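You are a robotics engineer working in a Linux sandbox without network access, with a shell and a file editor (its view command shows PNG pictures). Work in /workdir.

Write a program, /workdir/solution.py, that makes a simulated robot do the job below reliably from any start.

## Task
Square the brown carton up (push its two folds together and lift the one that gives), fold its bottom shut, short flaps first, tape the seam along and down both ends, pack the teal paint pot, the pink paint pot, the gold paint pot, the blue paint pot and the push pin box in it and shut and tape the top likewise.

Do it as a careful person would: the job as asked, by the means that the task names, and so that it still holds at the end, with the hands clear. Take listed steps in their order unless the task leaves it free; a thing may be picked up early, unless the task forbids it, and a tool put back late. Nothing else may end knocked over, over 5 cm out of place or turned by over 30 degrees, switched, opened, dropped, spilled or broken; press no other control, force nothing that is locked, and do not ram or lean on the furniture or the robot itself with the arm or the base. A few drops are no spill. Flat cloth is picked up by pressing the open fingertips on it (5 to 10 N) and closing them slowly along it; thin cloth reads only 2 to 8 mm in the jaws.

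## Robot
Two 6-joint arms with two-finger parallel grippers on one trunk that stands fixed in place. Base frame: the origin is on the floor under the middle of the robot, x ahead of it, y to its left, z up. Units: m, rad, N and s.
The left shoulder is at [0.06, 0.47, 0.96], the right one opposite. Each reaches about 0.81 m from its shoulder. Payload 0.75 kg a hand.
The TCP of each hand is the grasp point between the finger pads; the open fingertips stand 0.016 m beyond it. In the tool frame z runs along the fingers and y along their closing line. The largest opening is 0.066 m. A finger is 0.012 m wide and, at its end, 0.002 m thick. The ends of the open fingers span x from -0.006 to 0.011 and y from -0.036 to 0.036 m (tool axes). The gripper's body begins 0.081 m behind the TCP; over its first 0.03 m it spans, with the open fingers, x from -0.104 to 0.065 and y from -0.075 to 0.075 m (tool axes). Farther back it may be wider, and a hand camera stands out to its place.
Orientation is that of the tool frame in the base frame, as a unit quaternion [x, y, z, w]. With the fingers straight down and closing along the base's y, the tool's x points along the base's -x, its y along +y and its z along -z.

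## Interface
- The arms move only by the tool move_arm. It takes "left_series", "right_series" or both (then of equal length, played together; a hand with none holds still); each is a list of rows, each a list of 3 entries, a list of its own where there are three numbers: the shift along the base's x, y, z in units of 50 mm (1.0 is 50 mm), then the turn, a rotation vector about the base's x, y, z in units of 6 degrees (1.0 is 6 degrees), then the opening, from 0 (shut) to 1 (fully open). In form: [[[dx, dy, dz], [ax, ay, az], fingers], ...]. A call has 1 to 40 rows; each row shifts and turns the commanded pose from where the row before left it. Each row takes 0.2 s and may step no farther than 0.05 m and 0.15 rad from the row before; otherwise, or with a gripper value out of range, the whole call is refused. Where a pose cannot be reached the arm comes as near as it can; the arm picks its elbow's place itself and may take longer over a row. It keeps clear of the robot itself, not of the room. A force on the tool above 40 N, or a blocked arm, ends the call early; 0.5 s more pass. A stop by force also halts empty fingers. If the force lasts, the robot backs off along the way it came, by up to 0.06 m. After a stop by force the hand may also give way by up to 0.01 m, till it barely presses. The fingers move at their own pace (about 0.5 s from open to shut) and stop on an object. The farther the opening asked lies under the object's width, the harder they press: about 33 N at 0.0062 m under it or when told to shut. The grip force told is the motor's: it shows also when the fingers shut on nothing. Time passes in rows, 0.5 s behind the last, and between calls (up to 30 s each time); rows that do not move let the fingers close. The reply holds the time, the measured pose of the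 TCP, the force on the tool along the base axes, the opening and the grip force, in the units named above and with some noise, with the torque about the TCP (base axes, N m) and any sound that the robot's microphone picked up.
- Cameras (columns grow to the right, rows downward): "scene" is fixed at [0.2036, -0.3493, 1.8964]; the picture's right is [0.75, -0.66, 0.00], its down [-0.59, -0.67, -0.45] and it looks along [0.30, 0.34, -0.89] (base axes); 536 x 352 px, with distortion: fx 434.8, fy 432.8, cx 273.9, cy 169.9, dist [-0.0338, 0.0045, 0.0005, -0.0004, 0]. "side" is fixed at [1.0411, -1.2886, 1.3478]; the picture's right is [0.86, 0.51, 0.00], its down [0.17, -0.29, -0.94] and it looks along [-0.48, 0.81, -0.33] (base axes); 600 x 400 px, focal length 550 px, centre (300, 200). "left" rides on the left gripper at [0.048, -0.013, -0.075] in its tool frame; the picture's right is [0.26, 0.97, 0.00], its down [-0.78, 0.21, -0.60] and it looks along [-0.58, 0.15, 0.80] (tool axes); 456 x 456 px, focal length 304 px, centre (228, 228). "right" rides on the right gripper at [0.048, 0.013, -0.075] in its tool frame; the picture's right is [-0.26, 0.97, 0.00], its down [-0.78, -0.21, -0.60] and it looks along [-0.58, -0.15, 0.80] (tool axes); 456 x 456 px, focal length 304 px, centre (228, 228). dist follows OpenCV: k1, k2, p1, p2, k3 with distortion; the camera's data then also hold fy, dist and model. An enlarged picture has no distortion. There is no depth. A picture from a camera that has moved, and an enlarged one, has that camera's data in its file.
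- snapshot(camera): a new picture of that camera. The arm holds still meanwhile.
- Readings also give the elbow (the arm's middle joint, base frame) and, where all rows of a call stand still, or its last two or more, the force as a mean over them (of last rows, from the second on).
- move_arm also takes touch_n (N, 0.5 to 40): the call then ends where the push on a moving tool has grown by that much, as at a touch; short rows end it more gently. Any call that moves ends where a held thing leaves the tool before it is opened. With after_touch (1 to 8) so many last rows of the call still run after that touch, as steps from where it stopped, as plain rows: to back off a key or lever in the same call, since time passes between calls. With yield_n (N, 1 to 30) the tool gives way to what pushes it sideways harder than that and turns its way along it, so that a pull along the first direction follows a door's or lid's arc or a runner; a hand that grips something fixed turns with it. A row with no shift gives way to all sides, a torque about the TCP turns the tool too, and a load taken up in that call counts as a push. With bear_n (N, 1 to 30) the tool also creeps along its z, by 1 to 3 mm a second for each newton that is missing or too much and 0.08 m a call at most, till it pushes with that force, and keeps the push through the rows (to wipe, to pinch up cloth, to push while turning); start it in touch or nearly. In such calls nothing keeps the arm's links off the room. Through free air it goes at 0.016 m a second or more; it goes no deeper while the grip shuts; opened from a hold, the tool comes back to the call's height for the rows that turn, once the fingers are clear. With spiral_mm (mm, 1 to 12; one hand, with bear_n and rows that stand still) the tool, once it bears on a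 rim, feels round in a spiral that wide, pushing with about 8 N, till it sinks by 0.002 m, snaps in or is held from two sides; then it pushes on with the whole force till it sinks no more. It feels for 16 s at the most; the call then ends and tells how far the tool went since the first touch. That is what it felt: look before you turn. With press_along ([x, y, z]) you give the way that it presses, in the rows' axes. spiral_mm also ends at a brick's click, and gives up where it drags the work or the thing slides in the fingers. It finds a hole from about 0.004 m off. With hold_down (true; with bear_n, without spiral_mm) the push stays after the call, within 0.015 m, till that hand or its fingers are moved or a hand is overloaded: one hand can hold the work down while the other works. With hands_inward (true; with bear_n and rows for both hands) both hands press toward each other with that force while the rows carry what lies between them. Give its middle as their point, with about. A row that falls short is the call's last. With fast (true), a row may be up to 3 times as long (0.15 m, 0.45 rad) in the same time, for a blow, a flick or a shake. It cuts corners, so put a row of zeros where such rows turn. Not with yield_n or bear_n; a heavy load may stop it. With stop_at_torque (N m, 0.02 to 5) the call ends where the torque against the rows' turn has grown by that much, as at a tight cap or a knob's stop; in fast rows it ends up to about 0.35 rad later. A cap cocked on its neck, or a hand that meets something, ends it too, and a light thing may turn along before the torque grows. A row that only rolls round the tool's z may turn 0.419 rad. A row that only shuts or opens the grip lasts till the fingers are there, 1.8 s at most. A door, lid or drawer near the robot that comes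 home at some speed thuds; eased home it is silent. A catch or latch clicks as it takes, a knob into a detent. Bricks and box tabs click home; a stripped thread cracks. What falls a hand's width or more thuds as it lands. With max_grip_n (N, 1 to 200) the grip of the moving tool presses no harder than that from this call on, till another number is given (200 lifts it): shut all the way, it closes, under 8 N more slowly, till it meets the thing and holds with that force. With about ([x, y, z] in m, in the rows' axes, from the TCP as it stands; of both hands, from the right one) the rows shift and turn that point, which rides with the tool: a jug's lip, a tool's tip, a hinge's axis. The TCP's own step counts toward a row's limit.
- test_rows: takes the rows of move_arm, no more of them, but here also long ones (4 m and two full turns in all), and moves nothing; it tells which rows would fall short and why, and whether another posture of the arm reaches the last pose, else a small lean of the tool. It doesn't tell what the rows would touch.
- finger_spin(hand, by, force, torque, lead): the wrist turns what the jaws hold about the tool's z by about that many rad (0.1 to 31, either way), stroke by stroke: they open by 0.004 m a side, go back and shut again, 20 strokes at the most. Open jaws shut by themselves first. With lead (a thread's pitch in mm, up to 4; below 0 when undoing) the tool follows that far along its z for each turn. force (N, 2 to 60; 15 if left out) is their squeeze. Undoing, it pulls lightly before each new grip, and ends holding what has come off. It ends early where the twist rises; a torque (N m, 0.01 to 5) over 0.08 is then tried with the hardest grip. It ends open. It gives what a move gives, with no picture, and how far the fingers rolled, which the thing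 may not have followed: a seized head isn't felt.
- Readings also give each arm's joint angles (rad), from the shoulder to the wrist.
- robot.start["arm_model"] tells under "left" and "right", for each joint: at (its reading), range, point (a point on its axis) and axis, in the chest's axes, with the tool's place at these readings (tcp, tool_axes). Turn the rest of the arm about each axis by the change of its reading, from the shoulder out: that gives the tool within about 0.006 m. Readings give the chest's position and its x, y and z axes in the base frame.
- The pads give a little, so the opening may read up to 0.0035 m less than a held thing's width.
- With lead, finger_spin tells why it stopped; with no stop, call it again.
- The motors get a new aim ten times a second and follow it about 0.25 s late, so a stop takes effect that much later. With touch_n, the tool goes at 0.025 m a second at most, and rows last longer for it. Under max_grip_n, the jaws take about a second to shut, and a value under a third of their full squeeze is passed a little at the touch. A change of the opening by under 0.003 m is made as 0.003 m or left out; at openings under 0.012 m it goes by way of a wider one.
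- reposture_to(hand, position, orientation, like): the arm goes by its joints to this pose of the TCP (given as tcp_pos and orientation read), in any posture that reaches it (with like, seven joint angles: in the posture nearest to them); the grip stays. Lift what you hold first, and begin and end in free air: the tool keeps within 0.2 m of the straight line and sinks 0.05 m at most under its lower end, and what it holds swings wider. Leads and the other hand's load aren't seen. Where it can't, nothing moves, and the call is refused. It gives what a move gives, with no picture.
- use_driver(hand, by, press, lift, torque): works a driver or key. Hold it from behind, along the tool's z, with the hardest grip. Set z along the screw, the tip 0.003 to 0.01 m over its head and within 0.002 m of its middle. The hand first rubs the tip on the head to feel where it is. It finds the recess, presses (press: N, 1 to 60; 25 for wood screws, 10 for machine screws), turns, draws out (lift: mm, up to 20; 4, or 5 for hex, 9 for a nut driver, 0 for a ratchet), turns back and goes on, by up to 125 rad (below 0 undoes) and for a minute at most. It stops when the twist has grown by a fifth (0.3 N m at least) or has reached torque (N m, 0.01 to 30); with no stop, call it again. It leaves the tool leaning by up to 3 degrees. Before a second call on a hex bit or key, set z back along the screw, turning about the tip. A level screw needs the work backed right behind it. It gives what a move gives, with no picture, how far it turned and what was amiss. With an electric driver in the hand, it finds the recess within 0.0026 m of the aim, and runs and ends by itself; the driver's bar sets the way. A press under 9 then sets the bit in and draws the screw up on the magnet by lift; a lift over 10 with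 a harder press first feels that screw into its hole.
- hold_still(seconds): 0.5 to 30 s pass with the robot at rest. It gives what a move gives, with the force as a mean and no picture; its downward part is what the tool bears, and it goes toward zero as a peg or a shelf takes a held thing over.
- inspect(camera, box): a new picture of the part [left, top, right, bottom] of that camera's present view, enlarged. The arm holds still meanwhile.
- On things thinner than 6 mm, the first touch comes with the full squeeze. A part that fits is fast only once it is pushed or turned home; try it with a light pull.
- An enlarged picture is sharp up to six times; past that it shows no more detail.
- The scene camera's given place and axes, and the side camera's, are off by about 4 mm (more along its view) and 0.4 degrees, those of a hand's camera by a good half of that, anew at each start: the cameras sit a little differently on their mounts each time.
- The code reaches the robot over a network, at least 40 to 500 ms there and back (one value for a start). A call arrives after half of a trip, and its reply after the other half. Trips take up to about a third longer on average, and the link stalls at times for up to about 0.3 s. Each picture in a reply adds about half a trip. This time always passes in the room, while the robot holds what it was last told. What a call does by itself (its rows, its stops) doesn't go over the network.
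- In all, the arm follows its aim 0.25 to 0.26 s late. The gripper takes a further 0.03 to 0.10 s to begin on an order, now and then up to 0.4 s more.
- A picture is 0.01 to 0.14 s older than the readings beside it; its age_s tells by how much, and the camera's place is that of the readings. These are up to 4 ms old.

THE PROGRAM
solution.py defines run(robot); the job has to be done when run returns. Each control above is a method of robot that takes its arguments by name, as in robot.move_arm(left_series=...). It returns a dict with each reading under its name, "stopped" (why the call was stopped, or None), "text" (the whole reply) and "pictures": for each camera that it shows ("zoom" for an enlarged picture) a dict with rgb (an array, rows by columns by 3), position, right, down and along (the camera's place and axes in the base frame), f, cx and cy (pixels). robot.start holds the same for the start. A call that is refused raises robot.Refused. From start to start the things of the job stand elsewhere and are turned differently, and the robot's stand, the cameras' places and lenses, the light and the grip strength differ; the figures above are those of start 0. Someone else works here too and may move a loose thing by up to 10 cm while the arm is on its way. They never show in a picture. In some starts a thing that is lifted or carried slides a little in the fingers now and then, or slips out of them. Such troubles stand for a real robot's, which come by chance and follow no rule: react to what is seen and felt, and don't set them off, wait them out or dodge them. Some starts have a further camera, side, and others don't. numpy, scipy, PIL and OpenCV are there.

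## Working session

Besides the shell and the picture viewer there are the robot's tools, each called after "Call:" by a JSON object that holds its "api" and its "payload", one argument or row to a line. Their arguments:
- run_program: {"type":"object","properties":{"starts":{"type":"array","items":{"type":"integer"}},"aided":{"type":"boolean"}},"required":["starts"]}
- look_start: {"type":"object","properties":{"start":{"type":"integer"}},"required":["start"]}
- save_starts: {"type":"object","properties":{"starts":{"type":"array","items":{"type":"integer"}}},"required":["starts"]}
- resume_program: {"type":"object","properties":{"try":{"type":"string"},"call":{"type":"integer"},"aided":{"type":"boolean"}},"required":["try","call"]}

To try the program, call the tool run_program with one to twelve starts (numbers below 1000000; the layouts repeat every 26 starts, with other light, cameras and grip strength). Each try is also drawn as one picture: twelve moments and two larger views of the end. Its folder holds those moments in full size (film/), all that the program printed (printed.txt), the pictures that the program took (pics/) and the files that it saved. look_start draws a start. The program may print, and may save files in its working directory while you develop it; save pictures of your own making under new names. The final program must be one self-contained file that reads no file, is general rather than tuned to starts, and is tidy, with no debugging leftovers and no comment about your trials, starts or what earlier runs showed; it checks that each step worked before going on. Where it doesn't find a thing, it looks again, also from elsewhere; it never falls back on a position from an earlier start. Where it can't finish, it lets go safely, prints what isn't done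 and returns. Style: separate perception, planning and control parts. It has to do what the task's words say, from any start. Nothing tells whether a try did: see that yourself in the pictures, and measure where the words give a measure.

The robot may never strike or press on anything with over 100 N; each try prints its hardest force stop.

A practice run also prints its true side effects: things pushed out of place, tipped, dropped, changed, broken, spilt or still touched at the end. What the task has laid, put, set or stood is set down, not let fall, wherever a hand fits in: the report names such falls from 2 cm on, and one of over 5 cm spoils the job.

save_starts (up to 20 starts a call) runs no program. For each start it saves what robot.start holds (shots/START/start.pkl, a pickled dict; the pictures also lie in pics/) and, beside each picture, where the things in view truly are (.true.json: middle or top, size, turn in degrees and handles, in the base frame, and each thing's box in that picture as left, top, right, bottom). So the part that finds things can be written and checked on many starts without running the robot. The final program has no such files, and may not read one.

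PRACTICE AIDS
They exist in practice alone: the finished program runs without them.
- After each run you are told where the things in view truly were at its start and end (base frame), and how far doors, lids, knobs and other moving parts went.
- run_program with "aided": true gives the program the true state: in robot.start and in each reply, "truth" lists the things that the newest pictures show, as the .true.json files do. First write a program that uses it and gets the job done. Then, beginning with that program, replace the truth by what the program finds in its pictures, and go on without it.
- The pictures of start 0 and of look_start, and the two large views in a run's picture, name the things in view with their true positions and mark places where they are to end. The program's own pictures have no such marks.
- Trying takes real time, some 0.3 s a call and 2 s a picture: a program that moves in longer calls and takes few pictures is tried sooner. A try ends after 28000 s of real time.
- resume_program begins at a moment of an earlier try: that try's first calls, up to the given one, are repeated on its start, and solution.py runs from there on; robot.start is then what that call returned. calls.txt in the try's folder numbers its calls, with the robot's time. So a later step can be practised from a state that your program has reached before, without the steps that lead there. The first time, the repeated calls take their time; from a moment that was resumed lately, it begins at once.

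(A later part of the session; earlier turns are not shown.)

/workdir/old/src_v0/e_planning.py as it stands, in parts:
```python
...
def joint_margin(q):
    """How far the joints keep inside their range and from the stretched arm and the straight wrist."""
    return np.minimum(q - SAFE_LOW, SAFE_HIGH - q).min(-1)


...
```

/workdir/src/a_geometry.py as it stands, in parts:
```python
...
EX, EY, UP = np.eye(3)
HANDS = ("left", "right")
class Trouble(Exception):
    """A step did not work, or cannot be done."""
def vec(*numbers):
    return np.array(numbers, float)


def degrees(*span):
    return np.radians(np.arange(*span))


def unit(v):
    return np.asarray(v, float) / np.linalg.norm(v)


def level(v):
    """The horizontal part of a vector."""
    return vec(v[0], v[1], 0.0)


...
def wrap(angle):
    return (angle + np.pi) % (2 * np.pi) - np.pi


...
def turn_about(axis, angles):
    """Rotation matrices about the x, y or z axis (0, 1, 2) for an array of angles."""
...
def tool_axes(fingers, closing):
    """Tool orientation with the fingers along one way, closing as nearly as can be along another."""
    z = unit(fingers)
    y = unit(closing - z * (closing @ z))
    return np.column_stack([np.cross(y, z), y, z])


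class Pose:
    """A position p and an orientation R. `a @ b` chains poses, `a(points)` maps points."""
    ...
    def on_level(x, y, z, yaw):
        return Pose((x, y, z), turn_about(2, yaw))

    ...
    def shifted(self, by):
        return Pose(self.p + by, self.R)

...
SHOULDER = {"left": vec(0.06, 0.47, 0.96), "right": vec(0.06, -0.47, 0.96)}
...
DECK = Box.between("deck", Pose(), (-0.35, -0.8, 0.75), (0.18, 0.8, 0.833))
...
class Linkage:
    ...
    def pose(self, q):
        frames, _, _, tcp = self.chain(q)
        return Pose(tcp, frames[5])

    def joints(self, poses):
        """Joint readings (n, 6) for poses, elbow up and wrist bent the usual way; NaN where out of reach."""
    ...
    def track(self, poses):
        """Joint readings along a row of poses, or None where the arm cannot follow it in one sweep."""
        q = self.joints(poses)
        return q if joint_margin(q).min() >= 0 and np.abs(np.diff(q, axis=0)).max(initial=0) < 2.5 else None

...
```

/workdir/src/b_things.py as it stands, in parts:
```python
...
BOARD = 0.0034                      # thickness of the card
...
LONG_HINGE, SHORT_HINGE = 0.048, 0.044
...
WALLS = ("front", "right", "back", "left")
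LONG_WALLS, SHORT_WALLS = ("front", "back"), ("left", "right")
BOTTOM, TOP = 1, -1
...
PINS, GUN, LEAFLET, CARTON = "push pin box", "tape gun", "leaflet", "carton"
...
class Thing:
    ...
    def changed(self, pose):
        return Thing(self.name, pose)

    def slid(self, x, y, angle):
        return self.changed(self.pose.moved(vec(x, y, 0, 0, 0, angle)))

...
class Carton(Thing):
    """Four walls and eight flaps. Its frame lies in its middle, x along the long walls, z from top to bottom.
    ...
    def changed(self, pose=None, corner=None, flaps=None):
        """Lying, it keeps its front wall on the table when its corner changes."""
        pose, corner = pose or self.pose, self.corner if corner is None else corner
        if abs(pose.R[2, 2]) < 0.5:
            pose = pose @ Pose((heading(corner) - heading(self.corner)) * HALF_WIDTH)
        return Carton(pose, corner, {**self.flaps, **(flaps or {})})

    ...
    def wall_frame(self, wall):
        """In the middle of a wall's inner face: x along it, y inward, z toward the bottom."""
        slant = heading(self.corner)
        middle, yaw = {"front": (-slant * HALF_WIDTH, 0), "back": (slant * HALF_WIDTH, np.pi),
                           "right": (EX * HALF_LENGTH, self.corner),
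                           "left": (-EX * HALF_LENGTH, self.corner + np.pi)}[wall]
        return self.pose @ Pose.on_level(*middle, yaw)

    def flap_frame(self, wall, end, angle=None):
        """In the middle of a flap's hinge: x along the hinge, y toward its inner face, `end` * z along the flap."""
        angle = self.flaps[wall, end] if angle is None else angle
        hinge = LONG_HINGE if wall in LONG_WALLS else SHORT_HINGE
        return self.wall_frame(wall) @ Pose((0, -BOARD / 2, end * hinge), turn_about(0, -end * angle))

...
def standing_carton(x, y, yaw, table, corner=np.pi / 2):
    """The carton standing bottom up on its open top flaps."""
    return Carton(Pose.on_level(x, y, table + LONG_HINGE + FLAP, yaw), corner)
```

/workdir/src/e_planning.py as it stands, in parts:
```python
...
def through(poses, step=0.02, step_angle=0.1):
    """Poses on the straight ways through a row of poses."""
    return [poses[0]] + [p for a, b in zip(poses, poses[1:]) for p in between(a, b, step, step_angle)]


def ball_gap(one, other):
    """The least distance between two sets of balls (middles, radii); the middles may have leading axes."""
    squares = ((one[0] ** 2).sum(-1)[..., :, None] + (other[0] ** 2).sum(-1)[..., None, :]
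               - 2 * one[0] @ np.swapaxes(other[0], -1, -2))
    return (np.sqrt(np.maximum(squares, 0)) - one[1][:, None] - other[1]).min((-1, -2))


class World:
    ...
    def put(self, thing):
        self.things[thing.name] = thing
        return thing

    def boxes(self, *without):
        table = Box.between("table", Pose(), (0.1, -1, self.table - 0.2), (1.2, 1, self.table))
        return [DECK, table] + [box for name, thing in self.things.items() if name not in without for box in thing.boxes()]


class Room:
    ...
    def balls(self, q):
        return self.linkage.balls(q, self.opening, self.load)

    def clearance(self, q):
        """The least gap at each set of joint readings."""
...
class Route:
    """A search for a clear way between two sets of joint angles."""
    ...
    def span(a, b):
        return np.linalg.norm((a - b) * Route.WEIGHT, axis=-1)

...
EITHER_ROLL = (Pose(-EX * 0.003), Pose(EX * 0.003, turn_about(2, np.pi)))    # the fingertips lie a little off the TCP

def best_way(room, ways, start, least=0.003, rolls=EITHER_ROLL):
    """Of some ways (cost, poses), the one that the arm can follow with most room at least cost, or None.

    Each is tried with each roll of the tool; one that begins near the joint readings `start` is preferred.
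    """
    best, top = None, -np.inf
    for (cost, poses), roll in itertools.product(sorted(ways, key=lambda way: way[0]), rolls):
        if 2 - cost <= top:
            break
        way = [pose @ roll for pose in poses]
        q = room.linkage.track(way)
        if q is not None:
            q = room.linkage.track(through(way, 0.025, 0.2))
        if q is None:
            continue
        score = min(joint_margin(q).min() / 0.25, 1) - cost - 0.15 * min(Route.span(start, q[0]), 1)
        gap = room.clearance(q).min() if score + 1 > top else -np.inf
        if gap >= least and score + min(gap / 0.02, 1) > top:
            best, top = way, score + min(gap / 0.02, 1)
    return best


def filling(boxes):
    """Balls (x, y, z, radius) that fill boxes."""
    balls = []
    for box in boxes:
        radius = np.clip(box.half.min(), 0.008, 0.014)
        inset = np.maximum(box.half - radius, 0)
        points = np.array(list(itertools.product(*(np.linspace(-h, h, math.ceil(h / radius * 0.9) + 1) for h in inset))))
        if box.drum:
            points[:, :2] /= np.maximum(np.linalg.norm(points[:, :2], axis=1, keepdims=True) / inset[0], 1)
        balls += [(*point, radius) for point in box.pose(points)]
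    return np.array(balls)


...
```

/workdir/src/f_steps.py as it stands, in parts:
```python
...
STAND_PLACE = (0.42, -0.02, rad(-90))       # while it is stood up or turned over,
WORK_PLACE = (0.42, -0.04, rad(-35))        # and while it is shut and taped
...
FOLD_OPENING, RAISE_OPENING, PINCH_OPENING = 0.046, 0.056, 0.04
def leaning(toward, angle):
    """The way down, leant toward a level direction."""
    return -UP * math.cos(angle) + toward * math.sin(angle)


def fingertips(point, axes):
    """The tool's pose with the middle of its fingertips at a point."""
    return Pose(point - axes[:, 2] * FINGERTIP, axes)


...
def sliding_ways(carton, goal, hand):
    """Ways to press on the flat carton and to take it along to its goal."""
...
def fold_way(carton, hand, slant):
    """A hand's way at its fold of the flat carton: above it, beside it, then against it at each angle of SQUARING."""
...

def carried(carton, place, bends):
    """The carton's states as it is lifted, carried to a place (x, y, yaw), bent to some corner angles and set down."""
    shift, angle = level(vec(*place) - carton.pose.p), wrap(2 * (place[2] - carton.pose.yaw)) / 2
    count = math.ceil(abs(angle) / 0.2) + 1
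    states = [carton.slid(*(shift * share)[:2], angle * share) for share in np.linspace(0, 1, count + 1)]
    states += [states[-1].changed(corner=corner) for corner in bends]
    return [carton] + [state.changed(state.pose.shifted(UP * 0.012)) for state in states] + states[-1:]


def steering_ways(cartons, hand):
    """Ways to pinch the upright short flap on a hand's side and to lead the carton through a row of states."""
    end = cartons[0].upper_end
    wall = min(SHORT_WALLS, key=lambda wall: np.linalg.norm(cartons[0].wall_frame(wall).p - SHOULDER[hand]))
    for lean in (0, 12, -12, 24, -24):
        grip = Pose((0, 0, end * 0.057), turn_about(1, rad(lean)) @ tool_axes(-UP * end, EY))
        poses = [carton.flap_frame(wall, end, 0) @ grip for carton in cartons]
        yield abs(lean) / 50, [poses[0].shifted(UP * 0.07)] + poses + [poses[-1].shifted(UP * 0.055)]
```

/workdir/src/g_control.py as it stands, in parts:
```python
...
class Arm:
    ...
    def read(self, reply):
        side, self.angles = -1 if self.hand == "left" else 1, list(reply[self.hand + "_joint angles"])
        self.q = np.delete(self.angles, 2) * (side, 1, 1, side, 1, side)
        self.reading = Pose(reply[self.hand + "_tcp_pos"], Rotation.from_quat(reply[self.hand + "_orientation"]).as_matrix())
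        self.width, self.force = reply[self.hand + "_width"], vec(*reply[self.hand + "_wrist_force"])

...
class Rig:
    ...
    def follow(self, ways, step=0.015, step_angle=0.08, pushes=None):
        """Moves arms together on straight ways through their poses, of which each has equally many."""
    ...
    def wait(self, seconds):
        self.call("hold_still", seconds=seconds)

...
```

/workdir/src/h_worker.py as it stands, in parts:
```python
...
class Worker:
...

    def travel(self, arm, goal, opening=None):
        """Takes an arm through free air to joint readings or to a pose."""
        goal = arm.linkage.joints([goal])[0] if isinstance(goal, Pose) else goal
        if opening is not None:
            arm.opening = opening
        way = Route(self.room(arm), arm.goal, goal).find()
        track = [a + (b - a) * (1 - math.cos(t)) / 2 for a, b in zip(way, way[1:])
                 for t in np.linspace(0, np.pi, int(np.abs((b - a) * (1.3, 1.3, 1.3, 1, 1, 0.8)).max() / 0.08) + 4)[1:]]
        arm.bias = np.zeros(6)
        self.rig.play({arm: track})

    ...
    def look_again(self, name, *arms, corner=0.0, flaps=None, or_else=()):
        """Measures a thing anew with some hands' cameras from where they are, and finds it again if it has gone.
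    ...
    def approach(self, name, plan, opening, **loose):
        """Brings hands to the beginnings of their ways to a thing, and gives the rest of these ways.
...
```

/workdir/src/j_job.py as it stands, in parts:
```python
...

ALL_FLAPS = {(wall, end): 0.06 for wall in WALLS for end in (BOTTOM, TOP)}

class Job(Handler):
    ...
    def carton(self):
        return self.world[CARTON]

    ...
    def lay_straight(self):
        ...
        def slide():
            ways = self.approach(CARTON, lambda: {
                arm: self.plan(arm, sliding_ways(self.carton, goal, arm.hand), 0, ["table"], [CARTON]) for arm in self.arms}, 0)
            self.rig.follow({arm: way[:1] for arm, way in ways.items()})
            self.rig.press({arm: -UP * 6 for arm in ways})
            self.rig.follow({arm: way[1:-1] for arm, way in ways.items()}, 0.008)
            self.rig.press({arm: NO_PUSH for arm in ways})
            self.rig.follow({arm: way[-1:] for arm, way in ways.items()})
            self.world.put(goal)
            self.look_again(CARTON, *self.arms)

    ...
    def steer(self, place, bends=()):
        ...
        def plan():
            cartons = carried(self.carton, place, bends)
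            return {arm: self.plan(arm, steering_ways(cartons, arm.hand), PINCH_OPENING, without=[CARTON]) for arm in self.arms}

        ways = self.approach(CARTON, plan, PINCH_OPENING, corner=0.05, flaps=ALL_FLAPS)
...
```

```bash
cd /workdir; python3 - <<'E'
p='src/e_planning.py'; s=open(p).read()
a=s.index('def best_way'); b=s.index('def filling')
s=s[:a]+'''def ranked_ways(room, ways, start, least, rolls, count):
    """Of some ways (cost, poses), those that the arm can follow with most room at least cost: (score, poses), best first.

    Each is tried with each roll of the tool; one that begins near the joint readings `start` is preferred.
    """
    ranked = []
    for (cost, poses), roll in itertools.product(sorted(ways, key=lambda way: way[0]), rolls):
        bar = ranked[-1][0] if len(ranked) == count else -np.inf
        if 2 - cost <= bar:
            break
        way = [pose @ roll for pose in poses]
        q = room.linkage.track(way)
        if q is not None:
            q = room.linkage.track(through(way, 0.025, 0.2))
        if q is None:
            continue
        score = min(joint_margin(q).min() / 0.25, 1) - cost - 0.15 * min(Route.span(start, q[0]), 1)
        gap = room.clearance(q).min() if score + 1 > bar else -np.inf
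        if gap >= least:
            ranked = sorted(ranked + [(score + min(gap / 0.02, 1), way)], key=lambda entry: -entry[0])[:count]
    return ranked


def best_way(room, ways, start, least=0.003, rolls=EITHER_ROLL):
    return next((way for _, way in ranked_ways(room, ways, start, least, rolls, 1)), None)


def best_pair(rooms, ways, starts, least=0.003, rolls=EITHER_ROLL):
    """Like best_way, for two arms that follow their ways together and have to keep apart."""
    options = [[(score, way, room.balls(room.linkage.joints(way))) for score, way in ranked_ways(room, own, start, least, rolls, 12)]
               for room, own, start in zip(rooms, ways, starts)]
    best, top = None, -np.inf
    for one, other in itertools.product(*options):
        gap = ball_gap(one[2], other[2]).min() if one[0] + other[0] + 1 > top else -np.inf
        if gap > 0.012 and one[0] + other[0] + min(gap / 0.03, 1) > top:
            best, top = (one[1], other[1]), one[0] + other[0] + min(gap / 0.03, 1)
    return best


'''+s[b:]
open(p,'w').write(s)

p='src/h_worker.py'; s=open(p).read()
s=s.replace('''    def travel(self''','''    def plan_both(self, ways, opening, touching=(), without=(), rolls=EITHER_ROLL):
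        """The best ways for the two arms to follow together; `ways(hand)` gives those to choose from."""
        pair = best_pair([self.room(arm, opening, touching, without, alone=True) for arm in self.arms],
                         [ways(hand) for hand in HANDS], [arm.goal for arm in self.arms], rolls=rolls)
        if pair is None:
            raise Trouble("the two hands have no ways to go together")
        return dict(zip(self.arms, pair))

    def travel(self''')
open(p,'w').write(s)

p='src/e_planning.py'; s=open(p).read()
s=s.replace('''        return [DECK, table] + [box for name, thing in self.things.items() if name not in without for box in thing.boxes()]''',
'''        return [DECK, table] + [box for name, thing in self.things.items() if name not in without
                                for box in thing.boxes() if box.name not in without]''')
open(p,'w').write(s)

p='src/f_steps.py'; s=open(p).read()
a=s.index('def carried'); b=s.index('def steering_ways')
s=s[:a]+'''def carried(carton, place, bends):
    """The carton's states as it is lifted, bent to some corner angles, carried to a place (x, y, yaw) and set down."""
    states = [carton] + [carton.changed(corner=corner) for corner in bends]
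    shift, angle = level(vec(*place) - carton.pose.p), wrap(2 * (place[2] - carton.pose.yaw)) / 2
    states += [states[-1].slid(*(shift * share)[:2], angle * share) for share in np.linspace(0, 1, int(abs(angle) / 0.2) + 2)[1:]]
    return [carton] + [state.changed(state.pose.shifted(UP * 0.012)) for state in states] + states[-1:]


def wall_for(carton, walls, hand):
    """Of two opposite walls, the one on a hand's side."""
    return max(walls, key=lambda wall: carton.wall_frame(wall).p @ SHOULDER[hand] * EY @ EY if False else carton.wall_frame(wall).p[1] * SHOULDER[hand][1])


'''.replace('carton.wall_frame(wall).p @ SHOULDER[hand] * EY @ EY if False else ','')+s[b:]
s=s.replace('''    end = cartons[0].upper_end
    wall = min(SHORT_WALLS, key=lambda wall: np.linalg.norm(cartons[0].wall_frame(wall).p - SHOULDER[hand]))
''','''    end, wall = cartons[0].upper_end, wall_for(cartons[0], SHORT_WALLS, hand)
''')
s+='''

def folding_ways(carton, wall, angles):
    """Ways for shut fingertips to push an upper flap through some angles; they begin above it."""
    end = carton.upper_end
    along, inward = carton.flap_frame(wall, end, 0).R.T[:2]
    for lean, skew, roll in itertools.product((35, 25, 48), (0, -14, 14, -28, 28), degrees(0, 180, 45)):
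        poses = []
        for angle in angles:
            flap = carton.flap_frame(wall, end, angle)
            fingers = unit(leaning(inward, min(rad(lean), rad(160) - angle)) + along * math.tan(rad(skew)))
            axes = tool_axes(fingers, along) @ turn_about(2, roll)
            stand_off = BOARD / 2 + np.abs(flap.R[:, 1] @ axes) @ (0.006, 0.002, 0)
            poses.append(fingertips(flap((0, -stand_off, end * 0.046)), axes))
        yield abs(lean - 35) / 60 + abs(skew) / 70, [poses[0].shifted(UP * 0.06)] + poses
'''
open(p,'w').write(s)

p='src/j_job.py'; s=open(p).read()
s=s.replace('''            ways = self.approach(CARTON, lambda: {
                arm: self.plan(arm, sliding_ways(self.carton, goal, arm.hand), 0, ["table"], [CARTON]) for arm in self.arms}, 0)
''','''            ways = self.approach(CARTON, lambda: self.plan_both(
                lambda hand: sliding_ways(self.carton, goal, hand), 0, ["table"], [CARTON]), 0)
''')
s=s.replace('''            ways = self.approach(CARTON, lambda: {
                arm: self.plan(arm, [(0, fold_way(self.carton, arm.hand, slant))], FOLD_OPENING, ["table"], [CARTON], rolls=EITHER_ROLL[:1])
                for arm in self.arms}, FOLD_OPENING)
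''','''            ways = self.approach(CARTON, lambda: self.plan_both(
                lambda hand: [(0, fold_way(self.carton, hand, slant))], FOLD_OPENING, ["table"], [CARTON], EITHER_ROLL[:1]), FOLD_OPENING)
''')
s=s.replace('''            return {arm: self.plan(arm, steering_ways(cartons, arm.hand), PINCH_OPENING, without=[CARTON]) for arm in self.arms}
''','''            return self.plan_both(lambda hand: steering_ways(cartons, hand), PINCH_OPENING, without=[CARTON])
''')
s+='''
    def fold_pair(self, walls, deepest, seconds=3):
        """Pushes two opposite upper flaps down together, as far as an angle, and lets them spring back."""
        end = self.carton.upper_end
        flaps = [(wall, end) for wall in walls]
        moving = flaps + [(wall, end) for wall in SHORT_WALLS]

        def plan():
            first = min(self.carton.flaps[flap] for flap in flaps) - rad(18)
            angles = np.linspace(first, deepest, int((deepest - first) / 0.25) + 2)
            return self.plan_both(lambda hand: folding_ways(self.carton, wall_for(self.carton, walls, hand), angles), 0, walls, moving)

        ways = self.approach(CARTON, plan, 0, corner=0.03, flaps={flap: 0.08 for flap in flaps})
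        self.rig.follow(ways, 0.01)
        side(self, self.carton.pose.p + UP * .05, .2); print(angles_())
        self.rig.wait(seconds)
        back = {arm: way[::-1][:len(way) * 2 // 3] for arm, way in ways.items()}
        self.rig.follow({arm: way + [way[-1].shifted(UP * 0.07)] for arm, way in back.items()})
        self.world.put(self.carton.changed(flaps={flap: max(SET * deepest, self.carton.flaps[flap]) for flap in flaps}))
        self.look_again(CARTON, *self.arms, corner=0.03, flaps={flap: 0.1 for flap in moving})
'''
s=s.replace('ALL_FLAPS = ','SET = 0.6                           # a crease keeps this share of the angle that it was bent by\nALL_FLAPS = ')
open(p,'w').write(s)
E
echo "angles_ = angles" >> dev/harness.py
cat > tools/dry_extra.py <<'E'
side=lambda *a,**k:None; angles_=lambda:''; TRUE={}; mm=dg=lambda v:''
import builtins
def print(*a):
    if a and a[0] not in ('','z','span'): builtins.print(*a)
def stood(job,corner=34): job.world.put(standing_carton(*STAND_PLACE,.74,rad(corner)))
def upright(job,place=None):
    place=place or WORK_PLACE
    job.world.put(Carton(Pose.on_level(*place[:2],.74+LONG_HINGE+BOARD/2,place[2])@Pose(R=turn_about(0,np.pi)),np.pi/2,{(w,e):np.pi/2*(e==BOTTOM) for w in WALLS for e in (1,-1)}))
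Job.stood=stood; Job.upright=upright
E
OMP_NUM_THREADS=1 python3 tools/dry2.py 4,8,0 _make_room _stood 'steer(WORK_PLACE,np.radians((151,90)))' 'fold_pair(SHORT_WALLS,rad(148))' 'fold_pair(LONG_WALLS,rad(120))' _park _upright 'fold_pair(SHORT_WALLS,rad(127))' 'fold_pair(LONG_WALLS,rad(120))'
```

```text
 4 | steer(WOR 0s calls 8 ml 0.11 mr 0.31 | fold_pair(SHORT_WALLS,rad(148)) TROUBLE the two hands have no ways to go together
 8 | steer(WOR 0s calls 8 ml 0.11 mr 0.31 | fold_pair(SHORT_WALLS,rad(148)) TROUBLE the two hands have no ways to go together
 0 | steer(WOR 0s calls 8 ml 0.11 mr 0.31 | fold_pair(SHORT_WALLS,rad(148)) TROUBLE the two hands have no ways to go together
```

```bash
cd /workdir; wc -l src/*.py; cat src/a_geometry.py src/b_things.py
```

```text
  263 src/a_geometry.py
  124 src/b_things.py
  184 src/c_vision.py
  105 src/d_finding.py
  214 src/e_planning.py
  140 src/f_steps.py
  209 src/g_control.py
  163 src/h_worker.py
   86 src/i_items.py
  131 src/j_job.py
 1619 total
import copy
import itertools
import math
from math import radians as rad

import cv2
import numpy as np
from scipy.spatial.transform import Rotation

# ======================================================================================
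# Geometry
# ======================================================================================

EX, EY, UP = np.eye(3)
HANDS = ("left", "right")


class Trouble(Exception):
    """A step did not work, or cannot be done."""


def vec(*numbers):
    return np.array(numbers, float)


def degrees(*span):
    return np.radians(np.arange(*span))


def unit(v):
    return np.asarray(v, float) / np.linalg.norm(v)


def level(v):
    """The horizontal part of a vector."""
    return vec(v[0], v[1], 0.0)


def heading(azimuth):
    return vec(math.cos(azimuth), math.sin(azimuth), 0)


def wrap(angle):
    return (angle + np.pi) % (2 * np.pi) - np.pi


def turn(rotvec):
    """Rotation matrix of a rotation vector."""
    return cv2.Rodrigues(np.asarray(rotvec, float))[0]


def rotvec_of(matrix):
    return Rotation.from_matrix(matrix).as_rotvec()


def turn_about(axis, angles):
    """Rotation matrices about the x, y or z axis (0, 1, 2) for an array of angles."""
    angles = np.asarray(angles, float)
    i, j = (axis + 1) % 3, (axis + 2) % 3
    out = np.zeros(angles.shape + (3, 3))
    out[..., axis, axis] = 1
    out[..., i, i] = out[..., j, j] = np.cos(angles)
    out[..., j, i] = np.sin(angles)
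    out[..., i, j] = -np.sin(angles)
    return out


def tool_axes(fingers, closing):
    """Tool orientation with the fingers along one way, closing as nearly as can be along another."""
    z = unit(fingers)
    y = unit(closing - z * (closing @ z))
    return np.column_stack([np.cross(y, z), y, z])


class Pose:
    """A position p and an orientation R. `a @ b` chains poses, `a(points)` maps points."""

    def __init__(self, p=(0, 0, 0), R=np.eye(3)):
        self.p, self.R = np.array(p, float), np.array(R, float)

    @staticmethod
    def on_level(x, y, z, yaw):
        return Pose((x, y, z), turn_about(2, yaw))

    @property
    def yaw(self):
        return math.atan2(self.R[1, 0], self.R[0, 0])

    def __matmul__(self, other):
        return Pose(self(other.p), self.R @ other.R)

    def __call__(self, points):
        return np.asarray(points, float) @ self.R.T + self.p

    def inverse(self):
        return Pose(-self.R.T @ self.p, self.R.T)

    def shifted(self, by):
        return Pose(self.p + by, self.R)

    def turned(self, rotvec, about=None):
        about = self.p if about is None else about
        R = turn(rotvec)
        return Pose(about + R @ (self.p - about), R @ self.R)

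    def gap_to(self, other):
        """The shift and the rotation vector that lead from this pose to the other, as six numbers."""
        return np.r_[other.p - self.p, rotvec_of(other.R @ self.R.T)]

    def moved(self, gap):
        return Pose(self.p + gap[:3], turn(gap[3:]) @ self.R)


class Box:
    """A cuboid, or the drum round its z axis: the pose of its middle, its half sizes and its colour's name."""

    def __init__(self, name, pose, half, colour=None, drum=False):
        self.name, self.pose, self.half, self.colour, self.drum = name, pose, np.array(half, float), colour, drum

    @staticmethod
    def between(name, frame, low, high, colour=None, drum=False):
        low, high = np.array(low, float), np.array(high, float)
        return Box(name, Pose(frame((low + high) / 2), frame.R), np.abs(high - low) / 2, colour, drum)


class Boxes:
    """Many cuboids, for distances and lines of sight."""

    def __init__(self, boxes):
        self.list = list(boxes)
        self.p = np.array([b.pose.p for b in self.list]).reshape(-1, 3)
        self.R = np.array([b.pose.R for b in self.list]).reshape(-1, 3, 3)
        self.half = np.array([b.half for b in self.list]).reshape(-1, 3)
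        self.drum = np.array([b.drum for b in self.list], bool)

    def local(self, points):
        """The points in each box's own frame: (..., boxes, 3)."""
        flat = points.reshape(-1, 3) @ self.R.transpose(1, 0, 2).reshape(3, -1)
        return flat.reshape(points.shape[:-1] + (-1, 3)) - np.einsum("bi,bij->bj", self.p, self.R)

    def distance(self, points):
        """Signed distance from each point to each box: (..., boxes)."""
        over = np.abs(self.local(points))
        over[..., self.drum, 0] = np.hypot(over[..., self.drum, 0], over[..., self.drum, 1])
        over[..., self.drum, 1] = -1
        over -= self.half
        outside = np.maximum(over, 0)
        return np.sqrt(np.einsum("...i,...i", outside, outside)) + np.minimum(over.max(-1), 0)

    def pierced(self, eye, points):
        """Where each line from the eye through a point enters each box, as a share of the way (inf: nowhere)."""
        start = self.local(eye)
        way = self.local(points) - start
        way[np.abs(way) < 1e-9] = 1e-9
        a, b = (-self.half - start) / way, (self.half - start) / way
        enter, leave = np.minimum(a, b), np.maximum(a, b)
        from_axis, flat = start[self.drum, :2], way[..., self.drum, :2]
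        middle = -(from_axis * flat).sum(-1) / (flat ** 2).sum(-1)
        spare = self.half[self.drum, 0] ** 2 - ((from_axis + middle[..., None] * flat) ** 2).sum(-1)
        chord = np.sqrt(np.maximum(spare, 0) / (flat ** 2).sum(-1))
        enter[..., self.drum, :2], leave[..., self.drum, :2] = (middle - chord)[..., None], (middle + chord)[..., None]
        enter, leave = enter.max(-1), leave.min(-1)
        return np.where((enter < leave) & (leave > 0), enter, np.inf)


# ======================================================================================
# The robot's build
# ======================================================================================

SHOULDER = {"left": vec(0.06, 0.47, 0.96), "right": vec(0.06, -0.47, 0.96)}
UPPER_ARM, FOREARM, HAND_LENGTH = vec(0.06, 0, 0.30), 0.30, 0.20
JOINT_AXES = (2, 1, 1, 2, 1, 2)
SAFE_LOW, SAFE_HIGH = vec(-2.0, -1.5, 0.42, -3.0, 0.25, -3.02), vec(2.0, 1.17, 2.75, 3.0, 2.15, 3.02)
FULL_OPENING = 0.066
FINGERTIP = 0.015
DECK = Box.between("deck", Pose(), (-0.35, -0.8, 0.75), (0.18, 0.8, 0.833))


def finger_balls(opening):
    """Balls (x, y, z, radius) in the tool frame that fill the two fingers."""
    balls = []
    for depth in (0.003, 0.012, 0.024, 0.038, 0.054, 0.070, 0.086):
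        radius = min(max(0.002, 0.001 + 0.21 * depth), 0.015)
        across = min(0.006 + 0.34 * depth, 0.030) - radius
        for side, x in itertools.product((-1, 1), (-across, 0, across)):
            balls.append((x + 0.002, side * (opening / 2 + radius * 0.8), FINGERTIP - depth, radius))
    return np.array(balls)


FINGER_BALLS = len(finger_balls(0))
PALM_BALLS = np.array(
    [(x, y, -0.093, 0.016) for x in (-0.022, 0.016) for y in np.linspace(-0.062, 0.062, 6)]
    + [(0, 0, -0.128, 0.038), (0, 0, -0.165, 0.036), (0, 0, -0.2, 0.04), (0.048, 0, -0.087, 0.02)]
    + [(-0.088, y, z, 0.026) for y in (-0.007, 0.007) for z in (-0.114, -0.128)] + [(-0.05, 0, -0.14, 0.024)])
FOREARM_BALLS = np.array([(0, 0, 0.05 * (i + 1), r) for i, r in enumerate((0.05, 0.035, 0.035, 0.046, 0.048))])
UPPER_ARM_BALLS = np.array([(0, 0, z, 0.045) for z in (0.08, 0.15, 0.22, 0.29)] + [(0.06, 0, 0.3, 0.065)])
NO_LOAD = np.zeros((0, 4))


def joint_margin(q):
    """How far the joints keep inside their range, and from the stretched arm and the straight wrist."""
    return np.minimum(q - SAFE_LOW, SAFE_HIGH - q).min(-1)


class Linkage:
    """One arm's geometry. `error` holds how far its joints' zeros (6), its shoulder (3) and its camera (6) are off."""

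    DOUBT = np.r_[0.012, 0.008, 0.008, 0.04, 0.025, 0.04, [0.004] * 3, [0.0025] * 3, [0.004] * 3]

    def __init__(self, hand, error=np.zeros(15)):
        self.zero, self.shoulder, self.camera_error = error[:6], SHOULDER[hand] + error[6:9], error[9:]

    def chain(self, q):
        """For joint readings (..., 6): the orientation behind each joint, and the elbow, the wrist and the TCP."""
        q = q + self.zero
        frames = list(itertools.accumulate((turn_about(a, q[..., i]) for i, a in enumerate(JOINT_AXES)), np.matmul))
        elbow = self.shoulder + frames[1] @ UPPER_ARM
        wrist = elbow + frames[2][..., 2] * FOREARM
        return frames, elbow, wrist, wrist + frames[5][..., 2] * HAND_LENGTH

    def pose(self, q):
        frames, _, _, tcp = self.chain(q)
        return Pose(tcp, frames[5])

    def joints(self, poses):
        """Joint readings (n, 6) for poses, elbow up and wrist bent the usual way; NaN where out of reach."""
        R = np.array([pose.R for pose in poses])
        x, y, z = (np.array([pose.p for pose in poses]) - R[..., 2] * HAND_LENGTH - self.shoulder).T
        upper, crank = math.hypot(UPPER_ARM[0], UPPER_ARM[2]), math.atan2(UPPER_ARM[0], UPPER_ARM[2])
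        cosine = (x * x + y * y + z * z - upper ** 2 - FOREARM ** 2) / (2 * upper * FOREARM)
        bend = np.arccos(np.where(np.abs(cosine) <= 1, cosine, np.nan))
        waist = np.arctan2(y, x)
        lift = np.arctan2(np.hypot(x, y), z) - np.arctan2(FOREARM * np.sin(bend), upper + FOREARM * cosine)
        M = np.swapaxes(turn_about(2, waist) @ turn_about(1, lift + bend), -1, -2) @ R
        return wrap(np.column_stack([waist, lift - crank, bend + crank, np.arctan2(M[:, 1, 2], M[:, 0, 2]),
                                     np.arccos(np.clip(M[:, 2, 2], -1, 1)), np.arctan2(M[:, 2, 1], -M[:, 2, 0])]) - self.zero)

    def track(self, poses):
        """Joint readings along a row of poses, or None where the arm cannot follow it in one sweep."""
        q = self.joints(poses)
        return q if joint_margin(q).min() >= 0 and np.abs(np.diff(q, axis=0)).max(initial=0) < 2.5 else None

    def balls(self, q, opening, load=NO_LOAD):
        """Middles (..., n, 3) and radii (n) of balls that fill the fingers, a load, the palm and the arm, in order."""
        frames, elbow, _, tcp = self.chain(q)
        parts = [(np.vstack([finger_balls(opening), load, PALM_BALLS]), frames[5], tcp),
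                 (FOREARM_BALLS, frames[2], elbow), (UPPER_ARM_BALLS, frames[1], self.shoulder)]
        middles = [balls[:, :3] @ np.swapaxes(R, -1, -2) + origin[..., None, :] for balls, R, origin in parts]
        return np.concatenate(middles, -2), np.concatenate([balls[:, 3] for balls, _, _ in parts])

    def torques(self, q, force, place=None, joints=6):
        """The torques about the first so many joints of a force that acts at a place, or at the TCP."""
        frames, elbow, wrist, tcp = self.chain(q)
        levers = (tcp if place is None else place) - np.array([self.shoulder, self.shoulder, elbow, wrist, wrist, wrist])
        axes = np.array([frame[:, axis] for frame, axis in zip(frames, JOINT_AXES)])
        return (axes * np.cross(levers, force)).sum(1) * (np.arange(6) < joints)

    def sag(self, q):
        """How far the soft joints give under the arm's own weight."""
        _, elbow, wrist, tcp = self.chain(q)
        weights = ((7.8, 0.7 * elbow + 0.3 * self.shoulder, 2), (7.2, 0.37 * elbow + 0.63 * wrist, 3),
                   (6.4, 0.55 * wrist + 0.45 * tcp, 5))
        return sum(self.torques(q, -UP * newtons, *where) for newtons, *where in weights) * (0, 0.0029, 0.0029, 0.017, 0.009, 0)


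# ======================================================================================
# The things of the job
# ======================================================================================

USUAL_TABLE = 0.74                  # a first guess of the table's height
BOARD = 0.0034                      # thickness of the card
HALF_LENGTH, HALF_WIDTH = 0.105, 0.075
LONG_HINGE, SHORT_HINGE = 0.048, 0.044
FLAP, SLOT = 0.076, 0.003
WALLS = ("front", "right", "back", "left")
LONG_WALLS, SHORT_WALLS = ("front", "back"), ("left", "right")
BOTTOM, TOP = 1, -1

POTS = ("teal paint pot", "pink paint pot", "gold paint pot", "blue paint pot")
PINS, GUN, LEAFLET, CARTON = "push pin box", "tape gun", "leaflet", "carton"
ITEMS = POTS + (PINS,)
GUN_MIDDLE, ROLLER, ROLLER_RADIUS = 0.029, vec(0.1415, -0.0505, 0), 0.012
LEAN = Pose(R=turn_about(1, 0.49))


def drum(x, y, radius, low, high, colour=None):
    return Box.between(None, Pose(), (x - radius, y - radius, low), (x + radius, y + radius, high), colour, True)


def cuboid(low, high, colour=None, frame=Pose()):
    return Box.between(None, frame, low, high, colour)


SHAPES = {name: [drum(0, 0, 0.0255, 0.027, 0.0395, name.split()[0]), drum(0, 0, 0.024, 0, 0.027)] for name in POTS}
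SHAPES[PINS] = [cuboid((-0.025, -0.0375, 0), (0.025, 0.0375, 0.034), "purple")]
SHAPES[GUN] = [cuboid((-0.154, -0.030, -0.016), (-0.0226, -0.008, 0.016), "red"),
               drum(0.0373, 0.0102, 0.0525, -0.023, 0.025, "tape"), drum(0.0373, 0.0102, 0.034, 0.024, 0.028, "hub"),
               drum(*ROLLER[:2], ROLLER_RADIUS, -0.025, 0.025), cuboid((-0.025, -0.055, -GUN_MIDDLE), (0.14, 0.0, -0.025))]
SHAPES[LEAFLET] = [cuboid((0, -0.21, 0), (0.002, 0.21, 0.1), "print", LEAN),
                   cuboid((0, -0.21, 0.1), (0.002, 0.21, 0.304), None, LEAN),
                   cuboid((0.004, -0.21, 0), (0.06, 0.21, 0.25), None, LEAN), cuboid((0.1, -0.21, 0), (0.193, 0.21, 0.17))]


class Thing:
    """A loose thing of one of the known shapes."""

    def __init__(self, name, pose):
        self.name, self.pose = name, pose

    def changed(self, pose):
        return Thing(self.name, pose)

    def slid(self, x, y, angle):
        return self.changed(self.pose.moved(vec(x, y, 0, 0, 0, angle)))

    def spread(self, shift, angle):
        """How far each of the six numbers of its pose may be off, if it has slid and turned on the table by so much."""
        return vec(shift, shift, 0, 0, 0, angle * (self.name not in POTS))

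    def boxes(self):
        return [Box(self.name, self.pose @ part.pose, part.half, part.colour, part.drum) for part in SHAPES[self.name]]


class Carton(Thing):
    """Four walls and eight flaps. Its frame lies in its middle, x along the long walls, z from top to bottom.

    `corner` is the angle between the front and the left wall; a flap's angle is 0 in line with its wall
    and a right angle when shut. Flaps are named (wall, end), the end being BOTTOM or TOP.
    """

    def __init__(self, pose, corner, flaps=None):
        super().__init__(CARTON, pose)
        self.corner = corner
        self.flaps = dict(flaps or {(wall, end): 0.0 for wall in WALLS for end in (-1, 1)})

    def changed(self, pose=None, corner=None, flaps=None):
        """Lying, it keeps its front wall on the table when its corner changes."""
        pose, corner = pose or self.pose, self.corner if corner is None else corner
        if abs(pose.R[2, 2]) < 0.5:
            pose = pose @ Pose((heading(corner) - heading(self.corner)) * HALF_WIDTH)
        return Carton(pose, corner, {**self.flaps, **(flaps or {})})

    @property
    def upper_end(self):
        return BOTTOM if self.pose.R[2, 2] > 0 else TOP

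    def wall_frame(self, wall):
        """In the middle of a wall's inner face: x along it, y inward, z toward the bottom."""
        slant = heading(self.corner)
        middle, yaw = {"front": (-slant * HALF_WIDTH, 0), "back": (slant * HALF_WIDTH, np.pi),
                           "right": (EX * HALF_LENGTH, self.corner),
                           "left": (-EX * HALF_LENGTH, self.corner + np.pi)}[wall]
        return self.pose @ Pose.on_level(*middle, yaw)

    def flap_frame(self, wall, end, angle=None):
        """In the middle of a flap's hinge: x along the hinge, y toward its inner face, `end` * z along the flap."""
        angle = self.flaps[wall, end] if angle is None else angle
        hinge = LONG_HINGE if wall in LONG_WALLS else SHORT_HINGE
        return self.wall_frame(wall) @ Pose((0, -BOARD / 2, end * hinge), turn_about(0, -end * angle))

    def boxes(self):
        out = []
        for wall in WALLS:
            half, hinge = (HALF_LENGTH, LONG_HINGE) if wall in LONG_WALLS else (HALF_WIDTH, SHORT_HINGE)
            out.append(Box.between(wall, self.wall_frame(wall), (-half, -BOARD, -hinge), (half, 0, hinge), "card"))
            for end in (-1, 1):
                out.append(Box.between((wall, end), self.flap_frame(wall, end), (SLOT - half, -BOARD / 2, 0),
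                                       (half - SLOT, BOARD / 2, end * FLAP), "card"))
        return out


def flat_carton(x, y, yaw, table, corner=rad(2)):
    """The carton lying on its front wall, whose middle is at x, y; yaw is the way from its left to its right fold."""
    front = Pose.on_level(x, y, table + BOARD, yaw) @ Pose(R=turn_about(0, np.pi / 2))
    return Carton(front @ Pose(heading(corner) * HALF_WIDTH), corner)


def as_delivered(name, table):
    """A thing in the state in which it awaits the robot, put at the origin."""
    if name == CARTON:
        return flat_carton(0, 0, rad(-90), table)
    return Thing(name, Pose((0, 0, table + GUN_MIDDLE * (name == GUN))))


def standing_carton(x, y, yaw, table, corner=np.pi / 2):
    """The carton standing bottom up on its open top flaps."""
    return Carton(Pose.on_level(x, y, table + LONG_HINGE + FLAP, yaw), corner)
```

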